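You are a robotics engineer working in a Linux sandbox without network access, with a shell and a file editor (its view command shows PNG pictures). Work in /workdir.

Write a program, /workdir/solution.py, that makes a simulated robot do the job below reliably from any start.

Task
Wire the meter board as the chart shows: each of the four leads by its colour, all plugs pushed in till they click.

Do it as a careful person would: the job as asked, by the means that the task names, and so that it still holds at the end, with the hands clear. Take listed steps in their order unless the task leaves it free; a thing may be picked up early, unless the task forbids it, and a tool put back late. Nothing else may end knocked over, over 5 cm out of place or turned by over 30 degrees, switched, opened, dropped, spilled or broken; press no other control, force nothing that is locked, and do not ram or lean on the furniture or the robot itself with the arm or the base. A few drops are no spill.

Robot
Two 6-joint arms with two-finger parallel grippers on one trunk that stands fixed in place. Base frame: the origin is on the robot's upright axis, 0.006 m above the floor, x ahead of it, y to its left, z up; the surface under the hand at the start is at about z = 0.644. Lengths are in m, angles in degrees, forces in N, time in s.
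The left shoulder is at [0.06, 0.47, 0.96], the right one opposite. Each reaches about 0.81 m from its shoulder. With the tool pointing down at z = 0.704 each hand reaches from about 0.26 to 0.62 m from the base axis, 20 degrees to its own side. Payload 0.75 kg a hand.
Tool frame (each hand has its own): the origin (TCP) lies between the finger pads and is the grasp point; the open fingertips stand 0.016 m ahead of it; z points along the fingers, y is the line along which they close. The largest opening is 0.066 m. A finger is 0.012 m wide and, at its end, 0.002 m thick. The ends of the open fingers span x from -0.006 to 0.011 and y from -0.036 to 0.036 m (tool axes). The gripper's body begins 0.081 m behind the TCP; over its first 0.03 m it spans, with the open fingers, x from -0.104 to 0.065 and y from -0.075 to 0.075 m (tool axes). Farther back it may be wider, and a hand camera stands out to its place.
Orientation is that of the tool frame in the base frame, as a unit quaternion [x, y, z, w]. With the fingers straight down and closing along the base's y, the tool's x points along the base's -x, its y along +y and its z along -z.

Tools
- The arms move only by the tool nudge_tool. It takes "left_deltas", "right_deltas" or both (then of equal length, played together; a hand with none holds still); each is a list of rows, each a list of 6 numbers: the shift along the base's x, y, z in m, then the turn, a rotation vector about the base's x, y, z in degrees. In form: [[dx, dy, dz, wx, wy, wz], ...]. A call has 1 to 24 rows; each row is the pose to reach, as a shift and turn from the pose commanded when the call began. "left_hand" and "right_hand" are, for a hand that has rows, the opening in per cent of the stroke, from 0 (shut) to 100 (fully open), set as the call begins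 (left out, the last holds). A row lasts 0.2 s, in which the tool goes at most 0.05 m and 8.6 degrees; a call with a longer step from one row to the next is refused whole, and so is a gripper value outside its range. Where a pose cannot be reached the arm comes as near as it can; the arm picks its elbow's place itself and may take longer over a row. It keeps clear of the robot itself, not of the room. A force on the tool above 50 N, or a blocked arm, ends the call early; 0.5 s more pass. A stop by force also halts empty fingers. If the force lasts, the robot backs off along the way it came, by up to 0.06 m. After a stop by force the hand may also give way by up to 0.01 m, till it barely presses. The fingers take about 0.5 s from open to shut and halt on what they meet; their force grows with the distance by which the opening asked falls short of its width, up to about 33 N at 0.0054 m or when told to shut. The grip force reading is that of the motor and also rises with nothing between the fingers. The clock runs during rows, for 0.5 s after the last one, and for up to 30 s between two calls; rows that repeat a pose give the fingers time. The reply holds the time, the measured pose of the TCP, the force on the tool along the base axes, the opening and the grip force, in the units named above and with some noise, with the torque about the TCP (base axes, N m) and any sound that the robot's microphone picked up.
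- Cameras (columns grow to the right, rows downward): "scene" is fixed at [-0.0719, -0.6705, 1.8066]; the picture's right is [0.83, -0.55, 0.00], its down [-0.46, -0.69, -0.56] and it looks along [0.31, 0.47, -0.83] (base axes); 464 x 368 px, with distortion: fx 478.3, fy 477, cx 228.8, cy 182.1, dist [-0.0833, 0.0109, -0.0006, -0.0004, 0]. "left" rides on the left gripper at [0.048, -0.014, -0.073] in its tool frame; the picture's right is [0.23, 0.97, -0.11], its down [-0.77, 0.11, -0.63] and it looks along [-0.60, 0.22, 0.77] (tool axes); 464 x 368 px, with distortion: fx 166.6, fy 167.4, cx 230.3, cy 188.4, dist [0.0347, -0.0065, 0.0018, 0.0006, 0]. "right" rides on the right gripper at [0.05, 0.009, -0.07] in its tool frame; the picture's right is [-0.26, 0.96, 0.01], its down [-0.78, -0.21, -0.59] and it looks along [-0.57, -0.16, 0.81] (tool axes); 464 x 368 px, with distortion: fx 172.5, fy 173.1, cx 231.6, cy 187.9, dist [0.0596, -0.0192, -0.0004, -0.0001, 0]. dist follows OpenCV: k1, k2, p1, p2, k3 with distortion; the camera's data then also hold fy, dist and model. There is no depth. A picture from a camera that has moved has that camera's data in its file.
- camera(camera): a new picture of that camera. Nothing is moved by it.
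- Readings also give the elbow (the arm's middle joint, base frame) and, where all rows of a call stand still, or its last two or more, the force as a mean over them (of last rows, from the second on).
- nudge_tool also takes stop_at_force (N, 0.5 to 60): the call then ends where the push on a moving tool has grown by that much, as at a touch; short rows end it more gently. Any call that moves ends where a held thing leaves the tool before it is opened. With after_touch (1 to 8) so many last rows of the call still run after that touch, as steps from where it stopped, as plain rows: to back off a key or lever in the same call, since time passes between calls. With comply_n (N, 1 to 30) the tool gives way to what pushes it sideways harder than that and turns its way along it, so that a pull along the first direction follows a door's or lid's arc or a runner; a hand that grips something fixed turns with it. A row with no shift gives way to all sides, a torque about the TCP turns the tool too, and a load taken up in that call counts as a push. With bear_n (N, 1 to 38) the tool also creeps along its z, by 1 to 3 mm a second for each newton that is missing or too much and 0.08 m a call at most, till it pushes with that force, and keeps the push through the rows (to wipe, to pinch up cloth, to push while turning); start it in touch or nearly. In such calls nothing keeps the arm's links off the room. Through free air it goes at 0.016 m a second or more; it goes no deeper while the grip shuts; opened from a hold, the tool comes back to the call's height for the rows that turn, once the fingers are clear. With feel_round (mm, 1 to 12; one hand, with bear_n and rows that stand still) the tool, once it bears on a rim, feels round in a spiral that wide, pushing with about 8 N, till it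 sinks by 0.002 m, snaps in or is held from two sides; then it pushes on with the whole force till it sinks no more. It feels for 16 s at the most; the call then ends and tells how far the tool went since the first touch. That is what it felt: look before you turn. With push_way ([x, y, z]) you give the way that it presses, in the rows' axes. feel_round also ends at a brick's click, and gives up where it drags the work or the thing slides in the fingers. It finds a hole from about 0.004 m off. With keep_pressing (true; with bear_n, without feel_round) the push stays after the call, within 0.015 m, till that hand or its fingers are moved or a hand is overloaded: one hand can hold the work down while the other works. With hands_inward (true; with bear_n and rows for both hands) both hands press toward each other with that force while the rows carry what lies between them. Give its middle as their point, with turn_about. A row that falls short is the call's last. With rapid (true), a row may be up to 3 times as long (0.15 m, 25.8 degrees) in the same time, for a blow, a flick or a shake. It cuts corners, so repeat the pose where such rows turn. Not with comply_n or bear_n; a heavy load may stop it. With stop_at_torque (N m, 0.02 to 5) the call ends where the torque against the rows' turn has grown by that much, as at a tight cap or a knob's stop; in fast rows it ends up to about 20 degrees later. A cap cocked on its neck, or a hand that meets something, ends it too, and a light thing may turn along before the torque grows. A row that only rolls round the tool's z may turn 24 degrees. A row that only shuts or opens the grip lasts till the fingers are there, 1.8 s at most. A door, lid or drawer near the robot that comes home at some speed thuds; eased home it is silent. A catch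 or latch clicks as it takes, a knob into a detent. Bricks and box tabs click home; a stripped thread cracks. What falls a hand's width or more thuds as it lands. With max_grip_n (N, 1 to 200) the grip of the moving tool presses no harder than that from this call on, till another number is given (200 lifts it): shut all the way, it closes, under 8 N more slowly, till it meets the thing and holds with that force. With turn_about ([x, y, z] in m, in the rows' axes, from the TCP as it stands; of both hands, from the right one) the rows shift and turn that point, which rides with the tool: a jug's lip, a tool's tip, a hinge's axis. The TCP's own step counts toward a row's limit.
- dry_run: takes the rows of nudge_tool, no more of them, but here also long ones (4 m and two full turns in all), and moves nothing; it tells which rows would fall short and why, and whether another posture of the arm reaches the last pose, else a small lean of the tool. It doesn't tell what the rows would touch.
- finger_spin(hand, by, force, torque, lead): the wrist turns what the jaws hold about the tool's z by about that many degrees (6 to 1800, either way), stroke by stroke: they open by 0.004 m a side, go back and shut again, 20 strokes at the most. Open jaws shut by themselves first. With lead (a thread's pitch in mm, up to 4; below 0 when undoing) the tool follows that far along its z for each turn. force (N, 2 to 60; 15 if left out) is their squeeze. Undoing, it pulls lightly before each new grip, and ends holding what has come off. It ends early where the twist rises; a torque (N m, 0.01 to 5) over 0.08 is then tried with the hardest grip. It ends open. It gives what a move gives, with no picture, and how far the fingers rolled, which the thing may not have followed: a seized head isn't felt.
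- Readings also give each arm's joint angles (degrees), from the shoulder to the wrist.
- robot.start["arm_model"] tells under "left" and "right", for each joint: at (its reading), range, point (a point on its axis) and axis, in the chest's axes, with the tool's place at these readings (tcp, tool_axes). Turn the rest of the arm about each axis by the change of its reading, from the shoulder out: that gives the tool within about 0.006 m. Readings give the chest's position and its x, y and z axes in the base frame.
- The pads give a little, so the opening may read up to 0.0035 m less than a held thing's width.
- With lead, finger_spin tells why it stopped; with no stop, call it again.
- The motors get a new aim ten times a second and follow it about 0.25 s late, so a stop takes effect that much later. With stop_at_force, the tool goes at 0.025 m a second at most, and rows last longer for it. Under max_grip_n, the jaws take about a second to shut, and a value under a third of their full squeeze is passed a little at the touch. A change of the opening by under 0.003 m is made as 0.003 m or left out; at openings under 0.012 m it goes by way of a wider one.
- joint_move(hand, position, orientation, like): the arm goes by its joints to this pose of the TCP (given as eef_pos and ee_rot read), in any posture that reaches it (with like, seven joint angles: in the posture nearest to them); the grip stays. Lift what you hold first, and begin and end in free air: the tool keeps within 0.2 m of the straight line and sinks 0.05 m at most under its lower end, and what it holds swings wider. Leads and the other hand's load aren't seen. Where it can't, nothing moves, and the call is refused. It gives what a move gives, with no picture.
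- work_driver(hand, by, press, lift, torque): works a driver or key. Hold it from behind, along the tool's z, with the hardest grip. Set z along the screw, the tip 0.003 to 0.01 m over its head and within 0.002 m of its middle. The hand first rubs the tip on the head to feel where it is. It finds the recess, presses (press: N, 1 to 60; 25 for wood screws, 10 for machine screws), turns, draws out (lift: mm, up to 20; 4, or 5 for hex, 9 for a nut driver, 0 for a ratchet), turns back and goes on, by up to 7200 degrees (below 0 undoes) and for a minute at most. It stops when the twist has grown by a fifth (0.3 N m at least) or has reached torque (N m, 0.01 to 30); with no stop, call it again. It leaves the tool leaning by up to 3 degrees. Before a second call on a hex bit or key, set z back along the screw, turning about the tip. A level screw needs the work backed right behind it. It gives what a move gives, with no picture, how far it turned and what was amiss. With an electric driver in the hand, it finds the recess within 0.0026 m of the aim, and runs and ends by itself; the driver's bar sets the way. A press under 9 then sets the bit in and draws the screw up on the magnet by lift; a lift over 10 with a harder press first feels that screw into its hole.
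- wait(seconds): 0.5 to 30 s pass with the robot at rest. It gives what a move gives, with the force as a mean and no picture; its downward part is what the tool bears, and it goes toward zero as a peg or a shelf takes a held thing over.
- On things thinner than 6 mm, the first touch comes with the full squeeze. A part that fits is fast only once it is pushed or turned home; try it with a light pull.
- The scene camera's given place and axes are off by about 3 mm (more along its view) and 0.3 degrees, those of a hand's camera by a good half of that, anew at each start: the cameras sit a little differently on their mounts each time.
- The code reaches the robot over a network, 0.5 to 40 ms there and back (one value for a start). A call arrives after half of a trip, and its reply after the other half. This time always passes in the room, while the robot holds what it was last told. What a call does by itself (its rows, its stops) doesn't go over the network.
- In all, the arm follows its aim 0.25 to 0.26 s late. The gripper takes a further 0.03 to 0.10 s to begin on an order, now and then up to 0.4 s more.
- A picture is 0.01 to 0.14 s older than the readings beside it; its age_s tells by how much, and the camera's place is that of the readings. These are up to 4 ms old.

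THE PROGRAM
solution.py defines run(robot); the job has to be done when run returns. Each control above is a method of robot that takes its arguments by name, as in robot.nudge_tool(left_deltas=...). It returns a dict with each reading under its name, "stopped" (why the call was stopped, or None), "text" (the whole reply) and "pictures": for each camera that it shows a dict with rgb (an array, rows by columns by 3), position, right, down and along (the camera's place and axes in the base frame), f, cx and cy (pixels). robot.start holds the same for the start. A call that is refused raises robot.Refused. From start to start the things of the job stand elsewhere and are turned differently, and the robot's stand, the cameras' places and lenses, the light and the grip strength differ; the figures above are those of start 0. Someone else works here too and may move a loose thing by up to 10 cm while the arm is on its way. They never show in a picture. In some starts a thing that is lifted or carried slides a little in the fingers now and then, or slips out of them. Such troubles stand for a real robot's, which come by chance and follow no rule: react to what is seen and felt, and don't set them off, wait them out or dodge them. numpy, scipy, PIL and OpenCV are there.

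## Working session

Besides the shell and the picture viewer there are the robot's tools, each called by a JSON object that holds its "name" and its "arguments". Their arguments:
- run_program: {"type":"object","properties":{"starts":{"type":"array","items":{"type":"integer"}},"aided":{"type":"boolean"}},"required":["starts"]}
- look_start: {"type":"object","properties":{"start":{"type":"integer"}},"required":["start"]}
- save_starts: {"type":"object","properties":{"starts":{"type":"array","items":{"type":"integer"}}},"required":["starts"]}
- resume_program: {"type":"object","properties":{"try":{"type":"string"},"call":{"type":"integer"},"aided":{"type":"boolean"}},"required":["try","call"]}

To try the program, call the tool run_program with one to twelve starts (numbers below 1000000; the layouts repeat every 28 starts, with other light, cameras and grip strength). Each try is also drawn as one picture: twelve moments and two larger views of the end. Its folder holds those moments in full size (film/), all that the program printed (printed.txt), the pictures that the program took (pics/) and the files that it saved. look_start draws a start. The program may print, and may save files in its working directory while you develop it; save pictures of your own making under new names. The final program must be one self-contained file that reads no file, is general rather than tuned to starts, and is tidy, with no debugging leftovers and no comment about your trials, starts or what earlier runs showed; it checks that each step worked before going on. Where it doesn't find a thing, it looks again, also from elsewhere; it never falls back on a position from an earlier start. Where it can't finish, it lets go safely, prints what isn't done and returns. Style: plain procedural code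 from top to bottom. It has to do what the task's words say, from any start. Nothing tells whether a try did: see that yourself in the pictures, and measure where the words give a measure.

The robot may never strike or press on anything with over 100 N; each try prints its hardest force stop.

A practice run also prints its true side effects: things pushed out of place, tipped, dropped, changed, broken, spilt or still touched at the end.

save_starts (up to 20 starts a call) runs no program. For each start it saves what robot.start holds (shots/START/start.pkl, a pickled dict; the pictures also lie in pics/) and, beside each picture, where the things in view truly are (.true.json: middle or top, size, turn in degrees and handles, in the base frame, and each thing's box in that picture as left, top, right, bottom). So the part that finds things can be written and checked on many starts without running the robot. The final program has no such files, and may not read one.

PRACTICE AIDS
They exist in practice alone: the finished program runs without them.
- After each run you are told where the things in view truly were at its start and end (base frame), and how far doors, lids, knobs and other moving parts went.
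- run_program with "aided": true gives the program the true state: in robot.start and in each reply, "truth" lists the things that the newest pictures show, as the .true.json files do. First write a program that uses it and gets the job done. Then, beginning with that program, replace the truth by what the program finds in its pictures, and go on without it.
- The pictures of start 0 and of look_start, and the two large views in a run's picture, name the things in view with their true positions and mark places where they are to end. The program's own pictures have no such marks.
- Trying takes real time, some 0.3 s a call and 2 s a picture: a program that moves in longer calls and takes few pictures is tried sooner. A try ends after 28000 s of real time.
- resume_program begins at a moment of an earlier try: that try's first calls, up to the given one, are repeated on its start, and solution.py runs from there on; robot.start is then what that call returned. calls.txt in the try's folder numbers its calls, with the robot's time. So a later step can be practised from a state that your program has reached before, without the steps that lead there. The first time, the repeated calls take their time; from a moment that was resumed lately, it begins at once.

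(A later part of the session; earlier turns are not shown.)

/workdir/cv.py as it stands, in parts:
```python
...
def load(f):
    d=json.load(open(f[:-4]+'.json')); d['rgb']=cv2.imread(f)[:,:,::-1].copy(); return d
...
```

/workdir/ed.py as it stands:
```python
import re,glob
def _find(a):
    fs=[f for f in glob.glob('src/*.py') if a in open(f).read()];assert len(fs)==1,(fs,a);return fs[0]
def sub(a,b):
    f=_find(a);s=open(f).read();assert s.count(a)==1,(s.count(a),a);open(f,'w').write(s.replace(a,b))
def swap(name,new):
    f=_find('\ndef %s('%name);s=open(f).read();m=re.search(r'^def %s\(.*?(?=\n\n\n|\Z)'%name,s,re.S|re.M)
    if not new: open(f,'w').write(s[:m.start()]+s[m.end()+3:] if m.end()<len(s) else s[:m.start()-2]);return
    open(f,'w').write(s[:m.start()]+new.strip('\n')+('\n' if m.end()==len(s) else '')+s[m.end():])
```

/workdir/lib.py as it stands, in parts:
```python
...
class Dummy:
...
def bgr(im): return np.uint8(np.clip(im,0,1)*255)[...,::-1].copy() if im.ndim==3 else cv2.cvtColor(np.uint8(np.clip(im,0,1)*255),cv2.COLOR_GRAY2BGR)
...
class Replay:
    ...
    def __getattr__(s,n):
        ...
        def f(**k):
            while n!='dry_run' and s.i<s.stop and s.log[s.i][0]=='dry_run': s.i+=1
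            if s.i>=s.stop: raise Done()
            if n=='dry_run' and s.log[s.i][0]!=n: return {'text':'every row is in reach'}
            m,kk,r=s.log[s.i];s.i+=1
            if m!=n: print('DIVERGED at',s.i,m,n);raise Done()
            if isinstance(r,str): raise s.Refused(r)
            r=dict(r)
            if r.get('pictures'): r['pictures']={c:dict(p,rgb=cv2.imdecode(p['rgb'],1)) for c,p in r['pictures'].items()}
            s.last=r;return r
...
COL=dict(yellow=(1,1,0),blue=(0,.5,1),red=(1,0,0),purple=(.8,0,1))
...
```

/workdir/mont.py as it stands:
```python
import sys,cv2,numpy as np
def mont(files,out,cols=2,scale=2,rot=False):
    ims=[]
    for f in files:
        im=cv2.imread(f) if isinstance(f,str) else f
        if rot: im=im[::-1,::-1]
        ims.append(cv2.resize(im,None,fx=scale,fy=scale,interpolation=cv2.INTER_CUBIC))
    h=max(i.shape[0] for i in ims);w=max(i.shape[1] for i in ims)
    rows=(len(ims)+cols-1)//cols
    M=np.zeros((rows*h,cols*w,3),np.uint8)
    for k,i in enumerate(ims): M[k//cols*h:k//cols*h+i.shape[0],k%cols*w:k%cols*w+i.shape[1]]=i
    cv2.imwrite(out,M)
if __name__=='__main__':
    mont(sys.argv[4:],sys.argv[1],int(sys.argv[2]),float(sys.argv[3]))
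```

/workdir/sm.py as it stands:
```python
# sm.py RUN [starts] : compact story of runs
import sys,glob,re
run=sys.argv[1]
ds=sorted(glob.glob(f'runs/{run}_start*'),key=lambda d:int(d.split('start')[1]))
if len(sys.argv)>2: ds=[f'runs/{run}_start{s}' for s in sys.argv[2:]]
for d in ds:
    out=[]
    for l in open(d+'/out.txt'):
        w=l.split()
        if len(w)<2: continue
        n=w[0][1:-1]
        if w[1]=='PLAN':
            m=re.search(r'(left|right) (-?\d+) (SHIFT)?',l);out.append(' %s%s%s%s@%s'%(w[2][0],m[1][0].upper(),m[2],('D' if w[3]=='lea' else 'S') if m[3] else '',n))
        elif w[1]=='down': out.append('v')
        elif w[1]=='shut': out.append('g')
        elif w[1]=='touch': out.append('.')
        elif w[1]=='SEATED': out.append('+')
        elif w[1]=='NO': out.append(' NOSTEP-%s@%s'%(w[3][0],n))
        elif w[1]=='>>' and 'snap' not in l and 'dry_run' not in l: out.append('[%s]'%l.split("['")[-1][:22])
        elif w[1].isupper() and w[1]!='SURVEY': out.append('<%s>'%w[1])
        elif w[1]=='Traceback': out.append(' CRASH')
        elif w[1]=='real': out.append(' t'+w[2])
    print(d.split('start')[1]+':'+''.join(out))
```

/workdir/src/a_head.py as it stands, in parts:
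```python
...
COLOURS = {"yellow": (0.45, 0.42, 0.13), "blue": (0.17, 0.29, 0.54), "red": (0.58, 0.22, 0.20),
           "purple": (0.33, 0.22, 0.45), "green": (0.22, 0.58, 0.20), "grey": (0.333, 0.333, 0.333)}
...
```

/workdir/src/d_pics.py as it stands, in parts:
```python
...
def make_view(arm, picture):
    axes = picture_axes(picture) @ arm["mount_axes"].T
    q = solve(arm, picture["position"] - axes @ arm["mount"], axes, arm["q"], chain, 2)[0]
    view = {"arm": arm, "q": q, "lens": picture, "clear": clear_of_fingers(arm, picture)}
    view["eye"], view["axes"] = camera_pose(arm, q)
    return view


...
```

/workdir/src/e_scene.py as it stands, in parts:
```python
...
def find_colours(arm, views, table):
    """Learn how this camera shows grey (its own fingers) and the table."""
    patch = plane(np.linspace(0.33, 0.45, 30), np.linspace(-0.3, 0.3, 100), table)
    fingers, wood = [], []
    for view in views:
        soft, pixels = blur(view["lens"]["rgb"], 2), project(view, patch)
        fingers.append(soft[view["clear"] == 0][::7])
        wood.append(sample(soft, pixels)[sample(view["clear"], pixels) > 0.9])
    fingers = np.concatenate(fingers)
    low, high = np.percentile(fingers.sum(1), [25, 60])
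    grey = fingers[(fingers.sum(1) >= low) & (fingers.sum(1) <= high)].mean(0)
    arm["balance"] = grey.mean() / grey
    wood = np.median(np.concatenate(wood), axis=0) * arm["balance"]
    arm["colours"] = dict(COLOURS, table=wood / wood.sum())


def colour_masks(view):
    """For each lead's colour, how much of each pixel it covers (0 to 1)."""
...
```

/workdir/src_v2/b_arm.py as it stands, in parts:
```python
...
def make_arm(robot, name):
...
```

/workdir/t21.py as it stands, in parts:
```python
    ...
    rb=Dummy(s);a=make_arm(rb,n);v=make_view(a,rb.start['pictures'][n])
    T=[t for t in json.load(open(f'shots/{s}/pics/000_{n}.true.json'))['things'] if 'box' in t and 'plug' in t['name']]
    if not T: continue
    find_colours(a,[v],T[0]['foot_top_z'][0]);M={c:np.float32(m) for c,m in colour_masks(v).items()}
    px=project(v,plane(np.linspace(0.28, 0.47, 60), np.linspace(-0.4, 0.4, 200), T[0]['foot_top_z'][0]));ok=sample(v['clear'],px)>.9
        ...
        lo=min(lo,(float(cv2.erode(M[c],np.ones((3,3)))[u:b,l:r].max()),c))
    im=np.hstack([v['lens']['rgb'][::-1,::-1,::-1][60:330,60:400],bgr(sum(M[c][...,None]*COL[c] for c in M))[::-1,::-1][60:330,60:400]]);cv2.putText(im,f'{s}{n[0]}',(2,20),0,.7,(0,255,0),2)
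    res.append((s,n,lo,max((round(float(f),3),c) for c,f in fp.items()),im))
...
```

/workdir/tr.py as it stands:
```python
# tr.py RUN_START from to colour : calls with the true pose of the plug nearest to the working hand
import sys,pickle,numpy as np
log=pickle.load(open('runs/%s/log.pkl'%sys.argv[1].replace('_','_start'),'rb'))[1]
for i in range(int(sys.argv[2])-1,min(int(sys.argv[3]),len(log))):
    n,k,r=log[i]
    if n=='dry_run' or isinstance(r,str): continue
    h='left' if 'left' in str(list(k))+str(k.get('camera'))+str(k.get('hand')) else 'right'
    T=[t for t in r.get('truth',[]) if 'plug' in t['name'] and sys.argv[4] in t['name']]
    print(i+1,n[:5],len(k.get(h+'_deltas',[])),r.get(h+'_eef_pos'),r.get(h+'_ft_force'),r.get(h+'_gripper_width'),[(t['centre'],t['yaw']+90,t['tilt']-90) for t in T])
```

View /workdir/v/a.png

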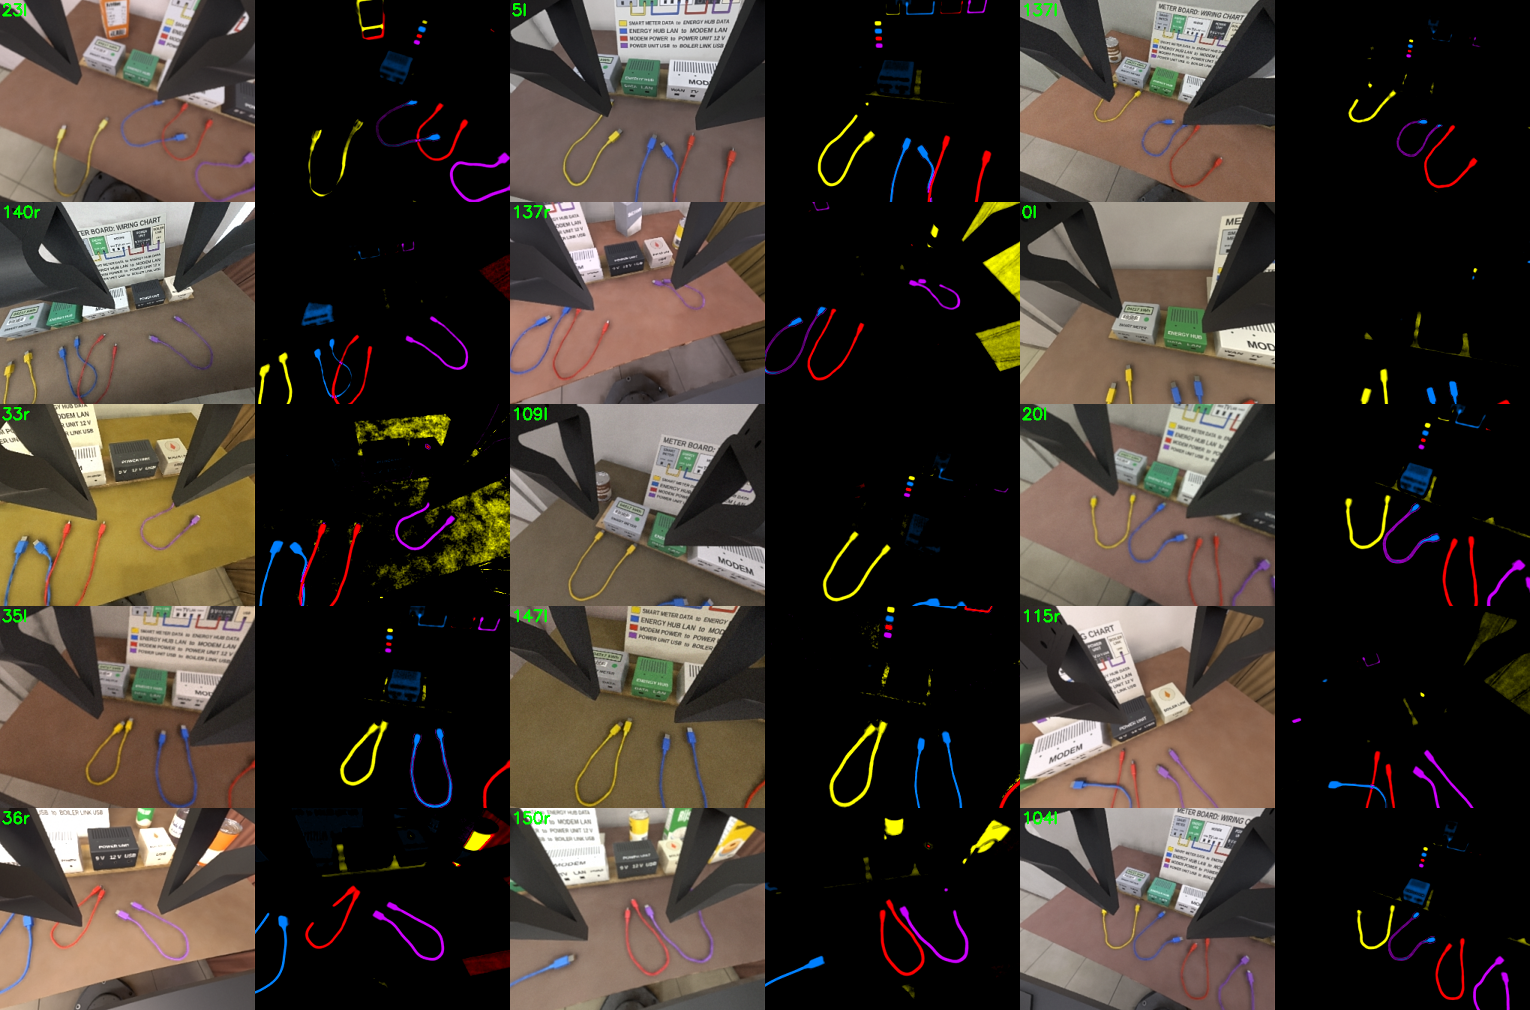

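```bash
cd /workdir && cat > e1.py <<'E'
from ed import *
sub('''    arm["colours"] = dict(COLOURS, table=wood / wood.sum())''','''    wood /= wood.sum()
    # Light that makes the table look yellow deepens the yellow lead as well.
    yellow = COLOURS["yellow"] + np.array([0.6, 0.4, -1]) * max(0.255 - wood[2], 0)
    arm["colours"] = dict(COLOURS, table=wood, yellow=yellow)''')
E
python3 e1.py; cat > t22.py <<'E'
from lib import *
res=[]
for s in list(range(0,40))+list(range(100,160)):
  for n in('left','right'):
    rb=Dummy(s);a=make_arm(rb,n);v=make_view(a,rb.start['pictures'][n])
    T=[t for t in json.load(open(f'shots/{s}/pics/000_{n}.true.json'))['things'] if 'box' in t and 'plug' in t['name']]
    if not T: continue
    find_colours(a,[v],T[0]['foot_top_z'][0]);res.append((a['colours']['table'][2],s,n,v))
res.sort();ims=[]
for b,s,n,v in res[:9]+res[-3:]:
    M={c:np.float32(m) for c,m in colour_masks(v).items()};print(s,n,v['arm']['colours']['table'].round(3).tolist())
    im=np.hstack([v['lens']['rgb'][::-1,::-1,::-1][60:360,20:440],bgr(sum(M[c][...,None]*COL[c] for c in M))[::-1,::-1][60:360,20:440]]);cv2.putText(im,f'{s}{n[0]}',(2,20),0,.7,(0,255,0),2);ims.append(im)
mont(ims,'v/a.png',3,.6)
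E
python3 t22.py; python3 sm.py 016 | grep -A3 start63 | head; python3 tr.py 016_63 316 420 red | cut -c1-170 | head -70
```

```text
33 right [0.4189999997615814, 0.375, 0.20600000023841858]
33 left [0.4269999861717224, 0.36500000953674316, 0.20800000429153442]
136 left [0.4169999957084656, 0.3700000047683716, 0.21199999749660492]
24 right [0.42399999499320984, 0.3499999940395355, 0.22699999809265137]
24 left [0.414000004529953, 0.3569999933242798, 0.2290000021457672]
118 left [0.41100001335144043, 0.35499998927116394, 0.23399999737739563]
102 left [0.41200000047683716, 0.35199999809265137, 0.2370000034570694]
146 right [0.41499999165534973, 0.34599998593330383, 0.23899999260902405]
155 left [0.4169999957084656, 0.3440000116825104, 0.23899999260902405]
27 left [0.37700000405311584, 0.3149999976158142, 0.30799999833106995]
10 right [0.36899998784065247, 0.32199999690055847, 0.3089999854564667]
27 right [0.36800000071525574, 0.3179999887943268, 0.31299999356269836]
318 nudge 7 [0.4207, -0.11, 0.8501] [2.1, 1.2, 2.6] 0.04 [([0.417, -0.085, 0.762], -47.0, 0), ([0.43, -0.112, 0.762], -16.0, 0)]
319 camer 0 None None None [([0.417, -0.085, 0.762], -47.0, 0), ([0.43, -0.112, 0.762], -16.0, 0)]
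321 nudge 4 [0.4321, -0.1117, 0.8046] [-4.9, -6.1, 1.8] 0.0301 [([0.417, -0.085, 0.762], -47.0, 0), ([0.43, -0.112, 0.762], -16.0, 0)]
322 camer 0 None None None [([0.417, -0.085, 0.762], -47.0, 0), ([0.43, -0.112, 0.762], -16.0, 0)]
323 nudge 4 [0.4333, -0.111, 0.8049] [-2.3, -3.4, 1.5] 0.022 [([0.417, -0.085, 0.762], -47.0, 0), ([0.43, -0.112, 0.762], -16.0, 0)]
324 nudge 6 [0.4368, -0.1156, 0.7791] [0.4, 1.0, 3.2] 0.022 [([0.416, -0.083, 0.762], -44.0, 0), ([0.43, -0.112, 0.762], -16.0, 0)]
325 nudge 7 [0.4336, -0.114, 0.7778] [-1.0, 0.3, 4.2] 0.022 [([0.417, -0.082, 0.762], -43.0, 0), ([0.43, -0.112, 0.762], -16.0, 0)]
326 nudge 7 [0.4358, -0.1188, 0.777] [-1.6, 0.9, 5.4] 0.0223 [([0.417, -0.082, 0.762], -43.0, 0), ([0.43, -0.113, 0.762], -15.0, 0)]
327 nudge 1 [0.4357, -0.1188, 0.7768] [3.0, 5.0, 0.2] 0.0223 [([0.417, -0.082, 0.762], -43.0, 0), ([0.43, -0.113, 0.762], -15.0, 0)]
328 nudge 4 [0.4358, -0.1193, 0.7768] [3.4, 6.1, 0.0] 0.0115 [([0.417, -0.082, 0.762], -43.0, 0), ([0.428, -0.118, 0.762], -16.0, 0)]
329 nudge 3 [0.435, -0.1196, 0.8069] [1.5, 0.5, -4.1] 0.0115 [([0.417, -0.082, 0.762], -43.0, 0), ([0.427, -0.118, 0.792], -16.0, 0)]
331 nudge 5 [0.5068, -0.1477, 0.8144] [-0.2, 0.3, 2.0] 0.0115 [([0.43, -0.083, 0.762], 11.0, 0), ([0.501, -0.148, 0.802], 3.0, 0)]
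332 nudge 2 [0.5143, -0.1485, 0.8093] [-7.1, -6.6, 1.0] 0.0115 [([0.43, -0.083, 0.762], 11.0, 0), ([0.508, -0.149, 0.796], 3.0, -1)]
333 camer 0 None None None [([0.43, -0.083, 0.762], 11.0, 0), ([0.508, -0.149, 0.796], 3.0, -1)]
334 nudge 4 [0.5257, -0.1466, 0.809] [-7.9, -6.3, 0.5] 0.0115 [([0.433, -0.081, 0.762], 16.0, 0), ([0.52, -0.147, 0.796], 4.0, -1)]
335 nudge 6 [0.5265, -0.1464, 0.8125] [-8.4, -6.5, 0.8] 0.0115 [([0.434, -0.079, 0.762], 20.0, 0), ([0.521, -0.147, 0.8], 4.0, 0)]
336 nudge 3 [0.5307, -0.1458, 0.8116] [-9.1, -6.5, 0.3] 0.0115 [([0.434, -0.079, 0.762], 20.0, 0), ([0.525, -0.146, 0.799], 4.0, 0)]
337 nudge 1 [0.5325, -0.146, 0.8129] [-9.6, -4.6, 2.5] 0.0115 [([0.436, -0.077, 0.762], 25.0, 0), ([0.527, -0.147, 0.8], 4.0, -1)]
338 nudge 1 [0.5327, -0.1458, 0.8128] [-16.6, -8.4, 2.9] 0.0115 [([0.436, -0.077, 0.762], 25.0, 0), ([0.527, -0.147, 0.8], 4.0, -1)]
339 nudge 1 [0.5327, -0.1458, 0.8128] [-20.6, -8.8, 1.5] 0.0115 [([0.436, -0.077, 0.762], 25.0, 0), ([0.527, -0.147, 0.8], 4.0, -1)]
340 nudge 1 [0.5328, -0.1457, 0.8127] [-26.3, -9.5, 3.4] 0.0115 [([0.436, -0.077, 0.762], 25.0, 0), ([0.527, -0.147, 0.8], 4.0, -1)]
341 nudge 1 [0.5332, -0.1459, 0.8126] [-35.0, -11.3, 5.0] 0.0115 [([0.436, -0.077, 0.762], 25.0, 0), ([0.527, -0.147, 0.8], 4.0, -1)]
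342 nudge 1 [0.5331, -0.1458, 0.8125] [-23.2, 0.6, 2.8] 0.0115 [([0.436, -0.077, 0.762], 25.0, 0), ([0.527, -0.147, 0.8], 4.0, -1)]
343 nudge 1 [0.5333, -0.1457, 0.8123] [-24.2, 0.1, -0.8] 0.0115 [([0.436, -0.077, 0.762], 25.0, 0), ([0.527, -0.147, 0.8], 4.0, -1)]
344 nudge 1 [0.536, -0.1458, 0.8131] [-29.0, -0.3, -0.2] 0.0115 [([0.436, -0.077, 0.762], 25.0, 0), ([0.527, -0.147, 0.801], 5.0, -2)]
345 nudge 1 [0.5363, -0.1458, 0.8132] [-40.4, -7.7, 2.3] 0.0115 [([0.436, -0.077, 0.762], 25.0, 0), ([0.527, -0.148, 0.801], 5.0, -2)]
346 nudge 1 [0.5387, -0.1454, 0.8131] [-41.7, -8.5, 0.5] 0.0118 [([0.436, -0.077, 0.762], 25.0, 0), ([0.527, -0.148, 0.801], 5.0, -2)]
347 nudge 1 [0.5402, -0.1451, 0.8133] [-40.7, -7.8, 0.0] 0.0115 [([0.436, -0.077, 0.762], 25.0, 0), ([0.527, -0.148, 0.802], 5.0, -3)]
348 nudge 1 [0.541, -0.1451, 0.8135] [-41.3, -6.8, 0.9] 0.0115 [([0.436, -0.077, 0.762], 25.0, 0), ([0.527, -0.147, 0.802], 5.0, -4)]
349 nudge 8 [0.5152, -0.1459, 0.8112] [9.0, 7.1, -3.4] 0.0115 [([0.436, -0.077, 0.762], 27.0, 0), ([0.501, -0.147, 0.799], 5.0, -5)]
350 camer 0 None None None [([0.436, -0.077, 0.762], 27.0, 0), ([0.501, -0.147, 0.799], 5.0, -5)]
351 nudge 11 [0.5351, -0.1443, 0.8134] [-8.0, -6.3, 1.1] 0.0115 [([0.436, -0.077, 0.762], 27.0, 0), ([0.522, -0.147, 0.8], 5.0, 1)]
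352 nudge 3 [0.5384, -0.1439, 0.8115] [-6.9, -6.7, 2.1] 0.0115 [([0.437, -0.077, 0.762], 27.0, 0), ([0.525, -0.146, 0.798], 5.0, 1)]
353 nudge 1 [0.5411, -0.1451, 0.8113] [-9.5, -5.4, 2.4] 0.0115 [([0.437, -0.077, 0.762], 27.0, 0), ([0.528, -0.147, 0.798], 5.0, 1)]
354 nudge 1 [0.5417, -0.1444, 0.8103] [-14.7, -7.1, 1.7] 0.0115 [([0.437, -0.077, 0.762], 27.0, 0), ([0.528, -0.147, 0.797], 6.0, -1)]
355 nudge 1 [0.5419, -0.1442, 0.8102] [-22.2, -10.1, 4.8] 0.0115 [([0.437, -0.077, 0.762], 27.0, 0), ([0.528, -0.147, 0.797], 6.0, -1)]
356 nudge 1 [0.5419, -0.1441, 0.8101] [-23.5, -8.4, 4.6] 0.0115 [([0.437, -0.077, 0.762], 27.0, 0), ([0.528, -0.147, 0.797], 6.0, -1)]
357 nudge 1 [0.542, -0.1439, 0.81] [-29.7, -8.3, 5.0] 0.0115 [([0.437, -0.077, 0.762], 27.0, 0), ([0.528, -0.147, 0.797], 6.0, -1)]
358 nudge 1 [0.5421, -0.1439, 0.81] [-34.5, -7.6, 2.2] 0.0115 [([0.437, -0.077, 0.762], 27.0, 0), ([0.528, -0.147, 0.797], 6.0, -1)]
359 nudge 1 [0.542, -0.1436, 0.8099] [-34.3, -3.7, 5.5] 0.0115 [([0.437, -0.077, 0.762], 27.0, 0), ([0.528, -0.147, 0.797], 6.0, -1)]
360 nudge 1 [0.5421, -0.1435, 0.8099] [-36.8, -3.0, 3.9] 0.0115 [([0.437, -0.077, 0.762], 27.0, 0), ([0.528, -0.147, 0.797], 6.0, -1)]
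361 nudge 1 [0.5419, -0.1446, 0.8101] [-5.7, -3.0, 5.0] 0.0115 [([0.437, -0.077, 0.762], 27.0, 0), ([0.528, -0.147, 0.797], 6.0, -2)]
362 nudge 5 [0.529, -0.1406, 0.8245] [7.6, 7.5, -2.7] 0.0115 [([0.437, -0.077, 0.762], 28.0, 0), ([0.516, -0.143, 0.811], 6.0, 0)]
363 joint 0 [0.529, -0.1405, 0.8247] [-0.1, -0.9, -1.0] 0.0115 [([0.437, -0.077, 0.762], 28.0, 0), ([0.516, -0.143, 0.811], 6.0, 0)]
364 camer 0 None None None [([0.437, -0.077, 0.762], 28.0, 0), ([0.516, -0.143, 0.811], 6.0, 0)]
365 nudge 7 [0.5343, -0.1428, 0.8145] [-7.3, -6.8, 2.0] 0.0115 [([0.437, -0.077, 0.762], 28.0, 0), ([0.521, -0.145, 0.801], 6.0, -1)]
366 nudge 3 [0.5385, -0.143, 0.8135] [-7.3, -6.8, 1.3] 0.0115 [([0.437, -0.077, 0.762], 28.0, 0), ([0.525, -0.145, 0.8], 6.0, -1)]
367 nudge 1 [0.5405, -0.1431, 0.8134] [-13.5, -6.9, 3.0] 0.0115 [([0.437, -0.077, 0.762], 28.0, 0), ([0.527, -0.146, 0.8], 6.0, -1)]
368 nudge 1 [0.5418, -0.1443, 0.8109] [-12.5, -4.6, 1.0] 0.0115 [([0.437, -0.077, 0.762], 28.0, 0), ([0.528, -0.147, 0.798], 6.0, -4)]
369 nudge 1 [0.542, -0.1441, 0.8106] [-16.8, -0.9, 7.5] 0.0115 [([0.437, -0.077, 0.762], 28.0, 0), ([0.528, -0.147, 0.798], 6.0, -4)]
370 nudge 1 [0.542, -0.1439, 0.8106] [-27.6, -10.1, 7.4] 0.0115 [([0.437, -0.077, 0.762], 28.0, 0), ([0.528, -0.147, 0.798], 6.0, -4)]
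371 nudge 1 [0.542, -0.1439, 0.8105] [-29.3, -6.6, 5.8] 0.0115 [([0.437, -0.077, 0.762], 28.0, 0), ([0.528, -0.147, 0.798], 6.0, -4)]
372 nudge 1 [0.5422, -0.1438, 0.8104] [-39.1, -10.3, 7.0] 0.0115 [([0.437, -0.077, 0.762], 28.0, 0), ([0.528, -0.147, 0.798], 6.0, -4)]
373 nudge 1 [0.5423, -0.1436, 0.8103] [-42.7, -9.3, 7.3] 0.0115 [([0.437, -0.077, 0.762], 28.0, 0), ([0.528, -0.147, 0.798], 6.0, -4)]
374 nudge 5 [0.5243, -0.1444, 0.8108] [8.3, 6.9, -2.2] 0.0115 [([0.437, -0.076, 0.762], 28.0, 0), ([0.511, -0.147, 0.798], 6.0, -4)]
375 camer 0 None None None [([0.437, -0.076, 0.762], 28.0, 0), ([0.51, -0.147, 0.798], 6.0, -4)]
376 nudge 9 [0.5332, -0.1422, 0.8136] [-7.9, -6.8, 1.5] 0.0115 [([0.437, -0.076, 0.762], 28.0, 0), ([0.52, -0.146, 0.799], 5.0, 1)]
377 nudge 3 [0.5372, -0.1423, 0.8134] [-6.8, -6.5, 1.4] 0.0115 [([0.437, -0.076, 0.762], 28.0, 0), ([0.524, -0.146, 0.799], 5.0, 1)]
378 nudge 1 [0.5399, -0.1443, 0.8134] [-8.3, -6.0, 2.9] 0.0115 [([0.437, -0.076, 0.762], 28.0, 0), ([0.527, -0.148, 0.799], 5.0, 1)]
379 nudge 1 [0.5401, -0.1443, 0.8128] [-11.3, -6.7, 0.7] 0.0115 [([0.437, -0.076, 0.762], 28.0, 0), ([0.527, -0.148, 0.798], 5.0, 1)]
380 nudge 1 [0.5412, -0.1435, 0.8111] [-17.2, -5.7, 2.6] 0.0115 [([0.437, -0.076, 0.762], 28.0, 0), ([0.528, -0.147, 0.797], 6.0, -1)]
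381 nudge 1 [0.5414, -0.1434, 0.811] [-24.1, -8.4, 4.4] 0.0115 [([0.437, -0.076, 0.762], 28.0, 0), ([0.528, -0.147, 0.797], 6.0, -2)]
382 nudge 1 [0.5415, -0.1432, 0.8108] [-29.6, -6.7, 6.6] 0.0115 [([0.437, -0.076, 0.762], 28.0, 0), ([0.528, -0.147, 0.797], 6.0, -2)]
383 nudge 1 [0.5417, -0.143, 0.8107] [-40.0, -11.9, 7.3] 0.0115 [([0.437, -0.076, 0.762], 28.0, 0), ([0.528, -0.147, 0.797], 6.0, -2)]
384 nudge 1 [0.5417, -0.1429, 0.8106] [-41.7, -10.6, 8.2] 0.0115 [([0.437, -0.076, 0.762], 28.0, 0), ([0.528, -0.147, 0.797], 6.0, -2)]
385 nudge 5 [0.5217, -0.1429, 0.8137] [7.3, 5.8, -3.7] 0.0115 [([0.437, -0.076, 0.762], 29.0, 0), ([0.508, -0.146, 0.799], 5.0, -1)]
386 camer 0 None None None [([0.437, -0.076, 0.762], 29.0, 0), ([0.508, -0.146, 0.799], 5.0, -1)]
387 nudge 4 [0.5324, -0.1431, 0.8143] [-6.6, -6.7, 1.5] 0.0115 [([0.437, -0.076, 0.762], 29.0, 0), ([0.519, -0.147, 0.8], 6.0, -1)]
388 nudge 3 [0.5383, -0.1426, 0.8136] [-6.1, -7.0, 1.7] 0.0115 [([0.437, -0.076, 0.762], 29.0, 0), ([0.525, -0.146, 0.799], 6.0, -1)]
389 nudge 1 [0.5414, -0.1434, 0.8123] [-14.8, -8.0, 2.7] 0.0115 [([0.437, -0.076, 0.762], 29.0, 0), ([0.528, -0.147, 0.798], 6.0, -5)]
```

```bash
cd /workdir && grep -E '^\[(3[1-9][0-9]|4[0-9][0-9])\]' runs/016_start63/out.txt | grep -v -E 'near' | cut -c1-170 | awk '/push/{n++; if(n>14) next} {print}' | head -70; cat src/i_plan.py
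```

```text
[315]    found red ['pow [ 432.5 -107.9  762.2] y-16 t0 r2 f0.99 q0.81', 'pow [419.8 -81.4 762.2] y-48 t-0 r-1 f0.99 q0.75', 'pow [ 422.2 -104.3  762. ] y157 t-0 r1 f0.87
[316] PLAN red pow [ 432.5 -107.9  762.2] y-16 t0 r2 f0.99 q0.81 right 22 POWER UNIT 12 V -0.22
[319]    close pow [ 433.1 -108.7  761.9] y-15 t0 r-2 f0.99 q0.88 [26.   12.61 12.79] False
[322]    close pow [ 432.7 -108.4  763.1] y-15 t1 r-3 f0.99 q0.91 [25.98 12.43 12.75] False
[322]    grip 0.29466958966958967 3 [2. 8.]
[324]    down [2.33 0.81 3.37] [0.4 1.  3.2]
[325]    down [-0.9   2.33  2.09] [-1.   0.3  4.2]
[326]    down [ 1.35 -2.49  1.28] [-1.6  0.9  5.4]
[328]    shut 12.85 power False pow [ 432.5 -108.4  763.3] y-15 t0 r-4 f0.99 q0.91 [ 6.54  5.44 11.42]
[333]    held pow [ 511.9 -143.6  798.1] y5 t-0 r-0 f0.98 q0.75 [-0.51 -0.63  0.29] [-0.21 -0.7   0.02] [-0.01 -0.01 -0.  ]
[336]     touch 0 [ 0.69 -0.28  0.42] [-9.1 -6.5  0.3]
[337]       push 4.0 [ 2.93 -0.61  1.66] [-9.6 -4.6  2.5] False
[338]       push 5.5 [ 3.12 -0.4   1.52] [-16.6  -8.4   2.9] False
[339]       push 9.5 [ 3.12 -0.4   1.52] [-20.6  -8.8   1.5] False
[340]       push 13.5 [ 3.2  -0.3   1.38] [-26.3  -9.5   3.4] False
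[341]       push 17.5 [ 3.53 -0.63  1.2 ] [-35.  -11.3   5. ] False
[342]       push 21.5 [ 3.42 -0.46  1.06] [-23.2   0.6   2.8] False
[343]       push 25.5 [ 3.65 -0.39  0.9 ] [-24.2   0.1  -0.8] False
[344]       push 29.5 [ 6.53 -0.68  1.97] [-29.   -0.3  -0.2] False
[345]       push 31.0 [ 6.8  -0.67  2.03] [-40.4  -7.7   2.3] False
[346]       push 35.0 [ 9.21 -0.4   1.89] [-41.7  -8.5   0.5] False
[347]       push 36.5 [10.78 -0.3   2.16] [-40.7  -7.8   0. ] False
[348]       push 38.0 [11.61 -0.35  2.41] [-41.3  -6.8   0.9] False
[350]    wide pow [ 511.6 -141.4  799.5] y5 t0 r-0 f0.90 q0.19 | pow [ 504.  -141.9  800.6] y5 t-6 r-0 f0.99 q0.76
[350]    held pow [ 504.  -141.9  800.6] y5 t-6 r-0 f0.99 q0.76 [-8.87 -0.11  0.64] [-8.87 -0.11  0.64] [0.01 6.74 0.1 ]
[352]     touch 1 [ 0.82 -0.24 -0.62] [-6.9 -6.7  2.1]
[353]       push 4.0 [ 3.91 -1.69 -0.85] [-9.5 -5.4  2.4] False
[354]       push 5.5 [ 4.59 -0.91 -1.8 ] [-14.7  -7.1   1.7] False
[361] >> nudge_tool ['stopped in row 1 (right hand): the force on the tool passed its limit at 50 N (the readings are from after the stop); the commanded pose is now the 
[364]    wide pow [ 519.4 -137.3  812.7] y5 t1 r1 f0.98 q0.69 | pow [ 518.4 -137.1  813.4] y5 t-1 r1 f0.98 q0.76
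[364]    held pow [ 519.4 -137.3  812.7] y5 t1 r1 f0.98 q0.69 [ 0.05 -0.16  0.19] [ 0.08 -0.17  0.16] [0.01 0.49 0.13]
[366]     touch 2 [1.15 0.54 1.45] [-7.3 -6.8  1.3]
[375]    wide pow [ 514.5 -141.8  799.1] y5 t-1 r-0 f0.98 q0.67 | pow [ 513.  -141.4  800.3] y5 t-5 r-0 f0.98 q0.75
[375]    held pow [ 514.6 -141.7  799. ] y5 t-5 r-0 f0.98 q0.75 [-1.44  0.24  1.49] [ 0.14 -0.19  0.25] [-0.01  4.76  0.01]
[377]     touch 3 [0.65 0.18 0.25] [-6.8 -6.5  1.4]
[386]    wide pow [ 512.3 -141.3  800.8] y4 t-1 r-0 f0.98 q0.68 | pow [ 510.5 -140.9  802. ] y4 t-4 r-0 f0.98 q0.69
[386]    held pow [ 512.6 -141.4  800.6] y4 t-1 r-0 f0.98 q0.68 [-0.3  -0.38  0.43] [ 0.02 -0.47  0.22] [0.   0.51 0.1 ]
[388]     touch 4 [ 1.78 -0.67  0.51] [-6.1 -7.   1.7]
[397]    wide pow [ 514.7 -142.9  797.8] y5 t-2 r-0 f0.98 q0.59 | pow [ 513.3 -142.5  798.6] y5 t-6 r-0 f0.98 q0.71
[397]    held pow [ 514.3 -142.7  798. ] y5 t-6 r-0 f0.98 q0.71 [-0.86  0.53  0.76] [0.14 0.26 0.12] [0.   5.42 0.02]
[402]     touch 5 [1.79 1.   0.34] [-6.3 -5.9  1.8]
[411]    wide pow [ 511.2 -136.5  799.5] y5 t1 r0 f0.98 q0.67 | pow [ 511.3 -136.7  799.4] y5 t6 r0 f0.98 q0.80
[411]    held pow [ 511.3 -136.7  799.4] y5 t6 r0 f0.98 q0.80 [-0.14  0.51 -0.76] [-0.14  0.51 -0.76] [ 0.   -5.67 -0.03]
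[413]     touch 6 [1.51 0.12 0.15] [-6.7 -6.6  1.8]
[423]    held pow [ 513.9 -141.2  800.4] y5 t0 r-0 f0.98 q0.77 [-0.25 -0.11  0.08] [-0.07 -0.15 -0.05] [ 0.    0.05 -0.  ]
[425]     touch 7 [2.84 0.21 1.7 ] [-6.9 -5.8  1.5]
[442]    found red ['pow [438.2 -69.6 762.4] y19 t-0 r-3 f0.99 q0.85', 'pow [ 469.7 -145.   761.7] y14 t-0 r-2 f0.99 q0.84', 'pow [428.3 -74.  762. ] y-151 t-0 r-1 f0.87 
[443] PLAN red pow [ 469.7 -145.   761.7] y14 t-0 r-2 f0.99 q0.84 right 17 POWER UNIT 12 V -0.31
[446]    close pow [ 470.3 -144.5  761.7] y14 t0 r0 f0.99 q0.87 [26.   12.59 12.8 ] False
[449]    close pow [ 469.3 -144.6  763.5] y14 t0 r-1 f0.99 q0.91 [26.01 12.45 12.77] False
[449]    grip 0.0 0 [8. 8.]
[451]    down [0.24 0.59 0.76] [0.8 0.2 4.3]
[453]    shut 12.85 power False pow [ 469.2 -144.6  763.6] y14 t0 r-1 f0.99 q0.94 [ 1.71 -0.67 12.37]
[458]    held pow [ 511.6 -142.5  797.7] y5 t-1 r-0 f0.98 q0.72 [ 0.37 -0.38  0.5 ] [ 0.37 -0.38  0.5 ] [0.   0.15 0.03]
[461]     touch 0 [ 0.96 -0.54 -0.36] [-8.5 -6.5  1.1]
[467] >> nudge_tool ['heard: snap']
[467] SEATED POWER UNIT 12 V right 17 [ 2.22  0.22 -1.01]
[473]    found red ['pow [441.6 -67.4 762.1] y27 t-0 r0 f0.99 q0.74']
[474] PLAN red pow [441.6 -67.4 762.1] y27 t-0 r0 f0.99 q0.74 right 32 MODEM POWER -0.13
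[477]    close pow [442.7 -66.4 761.9] y26 t0 r-1 f0.99 q0.86 [26.01 12.61 12.79] False
[480]    close pow [441.9 -66.7 763.4] y26 t0 r-2 f0.99 q0.91 [25.91 12.43 12.74] False
[480]    grip 0.0 0 [8. 8.]
[482]    down [-0.59  0.77  0.79] [-7.3 -6.6  7. ]
[484]    shut 12.85 power False pow [441.8 -66.7 763.5] y26 t0 r-2 f0.99 q0.91 [ 2.3  -1.11 14.15]
[489]    wide pow [501.8 -18.  796.3] y5 t-1 r-0 f0.97 q0.58 | pow [502.1 -18.1 795.6] y5 t-1 r-0 f0.98 q0.55
[489]    held pow [501.5 -18.  796.4] y5 t-1 r-0 f0.97 q0.58 [ 0.16 -0.49 -0.18] [-0.1  -0.43 -0.02] [0.   0.52 0.02]
[493]     touch 0 [ 2.24 -0.48 -0.21] [ -8.4 -10.6   2.1]
[498] >> nudge_tool ['heard: snap']
[498] SEATED MODEM POWER right 32 [ 1.75  0.28 -0.68]


# ---------------------------------------------------------------- planning

def laid(world, plug, spot, yaw):
    """The plug as it would lie flat on the table at a spot."""
    return dict(plug, middle=np.r_[spot[:2], world["table"] + plug["size"][2] / 2], axes=level_axes(yaw),
                on_side=False)


def at_socket(world, plug, mouth, offset):
    """The plug in line with a socket, its tip at this offset from the mouth (inward, left, up)."""
    axes = level_axes(world["board"]["yaw"])
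    return dict(plug, middle=mouth + axes @ offset - axes[:, 0] * (plug["size"][0] / 2 + plug["tip"]), axes=axes,
                on_side=False)


def grip_place(pitch):
    """Where along a plug it is taken (mm): farther back where the fingers overhang it or the arm stretches."""
    return round(np.interp(pitch, [0, 7, 17, 37, 47], [-1, -6, -1, -1, -4]))


def grip_pose(plug, pitch, shift=0):
    """The tool's pose with the pads on a plug's sides and the fingertips just above its underside."""
    roll = np.degrees(np.arctan2(*plug["axes"][2, 1:])) - 90 * plug["on_side"]
    roll = np.interp(roll, [-25, -6, -4, 4, 6, 25], [-25, -6, 0, 0, 6, 25])
    axes = tool_axes(heading(plug), pitch + np.degrees(np.arcsin(plug["axes"][2, 0])))
    axes = turn(plug["axes"][:, 0] * np.radians(roll)) @ axes
    position = plug["middle"] + plug["axes"][:, 0] * (grip_place(pitch) + shift) * MM - axes @ [2.5 * MM, 0, 13 * MM]
    underside = plug["middle"][2] - plug["size"][1 if plug["on_side"] else 2] / 2
    clearance = (1.5 + 0.1 * abs(roll)) * MM
    position[2] = underside + clearance - min(FINGER_EDGES[1:, 0] * [1, 0, 1] @ axes[2]) * MM
    return position, axes


def raised(pose, height):
    return pose[0] + height * UP, pose[1]


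def room_for(world, poses, opening):
    """For each pose, the gap between the gripper and the devices or the plugs that stand out of them."""
    corners = [np.mean(pair, axis=0) for block in FINGER_BLOCKS for pair in itertools.product(block[::2], block)]
    corners = np.vstack([np.vstack([corners, *FINGER_BLOCKS]) * MM + [0, opening / 2, 0], GRIPPER_BODY])
    positions, axes = map(np.array, zip(*poses))
    points = positions[:, None] + np.vstack([corners, corners * [1, -1, 1]]) @ axes.swapaxes(1, 2)
    tops = world["table"] + 2.25 * (world["board"]["first"][2] - world["table"])
    gaps = [np.maximum(before_board(world, points) - 3 * MM, points[..., 2] - tops)]
    for plug, back in itertools.product(world["seated"].values(), (0, 12 * MM, 24 * MM)):
        gaps.append(np.linalg.norm(points - plug["middle"] + plug["axes"][:, 0] * back, axis=-1) - 9 * MM + back / 5)
    return np.min(gaps, axis=(0, 2))


def grip_costs(world, arm, plugs, pitches):
    """How hard it is to take each lying plug at each pitch; 1 or more where it cannot be done."""
    poses = [grip_pose(plug, pitch) for plug in plugs for pitch in pitches]
    strain = postures(arm, poses + [raised(pose, 0.07) for pose in poses])[1].reshape(2, -1).max(0)
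    tight = np.maximum(1.2 - room_for(world, poses, 28 * MM) / (8 * MM), 0)
    return np.maximum(strain, tight).reshape(len(plugs), -1)


def socket_costs(world, arm, plug, name, pitches):
    """How hard it is to bring a plug into a socket at each pitch; 1 or more where it cannot be done."""
    poses = [grip_pose(at_socket(world, plug, socket_guess(world, name), offset), pitch)
             for offset in ([plug["tip"] + 4 * MM, 0, 0], [-0.02, 0, 0]) for pitch in pitches]
    return postures(arm, poses)[1].reshape(2, -1).max(0)


def direct_plans(world, plug, name):
    """The ways to take a plug straight to its socket."""
    plans, goal = [], at_socket(world, plug, socket_guess(world, name), [-0.02, 0, 0])
    for arm in world["arms"]:
        for pitch, take, bring in zip(PLUG_PITCHES, grip_costs(world, arm, [plug], PLUG_PITCHES)[0],
                                      socket_costs(world, arm, plug, name, PLUG_PITCHES)):
            tried = sum(0.1 + 0.15 * (step["pitch"] == pitch) for step in world["steps"]
                        if step["direct"] and step["socket"] == name and step["arm"] is arm)
            if max(take, bring) < HARDEST:
                plans.append({"cost": 0.5 * take + 0.6 * bring + 0.25 * (pitch / 22 - 1) ** 2 + tried,
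                              "arm": arm, "pitch": pitch, "goal": goal, "direct": True})
    return plans


def clutter_beside(views, plug, places, ignored):
    """How much lead lies at places (mm along and across) around a plug; the ignored plug is left out."""
    points = plug["middle"] + (places * MM) @ level_axes(heading(plug)).T
    total, count = 0.0, 1e-3
    for view in views:
        pixels, patch = project(view, points), aim_patch(view, ignored)
        flat = in_patch(ignored, patch, (points - ignored["middle"]) @ ignored["axes"])[0]
        seen = (outline_distance(ignored, patch, flat) > 1.5) * sample(view["clear"], pixels)
        total = total + seen * sum(sample(mask, pixels) for mask in colour_masks(view).values())
        count = count + seen
    return total / count


def choose_grip(views, plug, pitch):
    """Where along a plug the fingers find most room: how crowded it is there, the shift and the gap on either side."""
    xs, gaps = np.arange(-20, 21), np.arange(1, 15)
    sides = [clutter_beside(views, plug, plane(xs, side * (plug["size"][1] / MM / 2 + gaps), -2), plug)
             for side in (1, -1)]
    choices = []
    for shift in range(-7 - grip_place(pitch), 1 if 0 < pitch < 15 else 4):
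        taken = [(clutter[np.abs(xs - grip_place(pitch) - shift + 2) <= 10] > 0.4).mean(0) for clutter in sides]
        free = np.array([np.argmax(np.r_[row, 1] > 0.1) for row in taken])
        choices.append((np.sum(taken / gaps) + 0.01 * abs(shift), shift, free))
    crowded, shift, free = min(choices, key=lambda choice: choice[0])
    return crowded, shift, np.clip(np.maximum(free - 5, free / 2 - 1), 2, 8) * MM


def under_leads(world, point):
    """1 under a lead that hangs from a seated plug, 0 well clear of them all."""
    offsets = [(plug["middle"] - point) @ level_axes(world["board"]["yaw"]) for plug in world["seated"].values()]
    return max((np.interp(np.hypot(max(before - 0.09, 0), aside), [0.012, 0.04], [1, 0])
                for before, aside, _ in offsets), default=0.0)


def hindrance(world, views, plug):
    """How much speaks against a grip here: things beside it, leads over it and grips that came to nothing."""
    setbacks = sum(np.linalg.norm(spot - plug["middle"]) < 15 * MM for spot in world["setbacks"])
    return choose_grip(views, plug, 22)[0] + under_leads(world, plug["middle"]) + 0.7 * setbacks


def resting_places(world, plug, name, views):
    """Ways for a plug to lie before its socket, and how poor each is as a start for plugging it in."""
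    mouth, axes, yaws = socket_guess(world, name), level_axes(world["board"]["yaw"]), (-50, -25, 0, 25, 50)
    goals = [laid(world, plug, mouth + axes @ [-before, aside, 0], yaw) for before, aside, yaw in itertools.product(
        (0.08, 0.105, 0.135, 0.17), np.arange(-0.15, 0.16, 0.025), yaws)]
    onward = np.min([np.maximum(grip_costs(world, arm, goals, PLUG_PITCHES[::2]),
                                socket_costs(world, arm, plug, name, PLUG_PITCHES[::2])).min(1)
                     for arm in world["arms"]], axis=0).reshape(-1, len(yaws))
    # Once let go, the springy lead turns a plug away from its other end.
    onward = np.log1p(onward + onward[:, [-1 if name == CHART[plug["colour"]][0] else 0]]).ravel() / 1.5
    around = plane(np.arange(-25, 30, 2), np.arange(-22, 23, 2), -3)
    return goals, onward + [6 * clutter_beside(views, goal, around, plug).mean() + under_leads(world, goal["middle"])
                            + 0.002 * abs(heading(goal)) + np.linalg.norm(goal["middle"] - mouth) for goal in goals]


def shifting_plans(world, part, goals, costs):
    """The ways to bring a plug to one of the goals by taking this part: the plug or a stretch of its lead."""
    goals = [laid(world, part, goal["middle"] - goal["axes"][:, 0] * part.get("behind", 0), heading(goal))
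             for goal in goals]
    costs = costs + [np.interp(np.linalg.norm(goal["middle"] - part["middle"]), [0.02, 0.04], [1, 0])
                     + np.interp(goal["middle"][0], [0.26, 0.3], [3, 0]) for goal in goals]
    plans = []
    for arm in world["arms"]:
        take = grip_costs(world, arm, [part], SHIFT_PITCHES)[0]
        for pitch, cost in zip(SHIFT_PITCHES[take < HARDEST], take[take < HARDEST]):
            lay = grip_costs(world, arm, goals, [pitch])[:, 0]
            total = np.where(lay < HARDEST, 0.5 * cost + 0.3 * lay + costs + 0.005 * abs(pitch - 10), np.inf)
            if total.min() < np.inf:
                plans.append({"cost": total.min(), "arm": arm, "pitch": pitch, "goal": goals[total.argmin()],
                              "direct": False})
    return plans


def first_workable(world, plans):
    """The cheapest of the plans whose whole way the robot itself finds in reach, or None."""
    for plan in sorted(plans, key=lambda plan: plan["cost"])[:25]:
        take_turn(world, plan["arm"])
        start, goal = grip_pose(plan["part"], plan["pitch"]), grip_pose(plan["goal"], plan["pitch"])
        if reachable(plan["arm"], [raised(start, 0.07), raised(start, -0.01), *route(start, goal, start[0][2] + 0.05)]):
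            return plan
    return None


def pair_up(world, plugs, colour):
    """Each loose plug of a lead with its socket: by its width, else so that the lead does not cross itself."""
    names = open_sockets(world, colour)
    if len(open_kinds(world, colour)) == 2:
        if len(plugs) == 1:
            return [(plugs[0], name) for name in names if SOCKETS[name][1] == plugs[0]["kind"]]
        return list(zip(sorted(plugs, key=lambda plug: plug["size"][1]),
                        sorted(names, key=lambda name: PLUGS[SOCKETS[name][1]][1])))
    if len(plugs) == 1:
        return [(plugs[0], min(names, key=lambda name: abs(socket_guess(world, name)[1] - plugs[0]["middle"][1])))]
    left = np.cross(UP, sum(plug["axes"][:, 0] for plug in plugs) + [0.5, 0, 0])
    return list(zip(sorted(plugs, key=lambda plug: -plug["middle"] @ left), names))


def harm_to_other_end(world, plugs, plug, name):
    """How badly plugging in this end first would leave the other: dragged to the board, crossed or overhung."""
    mouth, harm = socket_guess(world, name), 0.0
    for other in plugs:
        if other is not plug:
            before = before_board(world, other["middle"]) - 0.5 * before_board(world, plug["middle"])
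            aside = (other["middle"] - mouth)[1] * np.sign((between_sockets(world, plug["colour"]) - mouth)[1])
            harm += np.interp(before, [0, 0.06], [0.6, 0]) + np.interp(aside, [0, 0.04], [0.5, 0])
    return harm


def choose_step(world, plugs, colour, views):
    """The best next step for a lead: plug an end in, or first move it to a better place. None if there is none."""
    pairs, plans = pair_up(world, plugs, colour), []
    for plug, name in pairs:
        extra = hindrance(world, views, plug) + harm_to_other_end(world, plugs, plug, name) - 0.5 * plug["quality"]
        plans += [dict(plan, cost=plan["cost"] + extra, plug=plug, part=plug, socket=name)
                  for plan in direct_plans(world, plug, name)]
    easy = first_workable(world, [plan for plan in plans if plan["cost"] < 0.6])
    if easy:
        return easy
    for plug, name in pairs:
        goals, costs = resting_places(world, plug, name, views)
        for part in [plug] + lead_stretches(world, views, plug):
            extra = hindrance(world, views, part) + (0.3 + 4 * part["behind"] if part is not plug else 0)
            extra += 0.4 + 0.25 * sum(step["socket"] == name for step in world["steps"])
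            plans += [dict(plan, cost=plan["cost"] + extra, plug=plug, part=part, socket=name)
                      for plan in shifting_plans(world, part, goals, costs)]
    return first_workable(world, plans)
```

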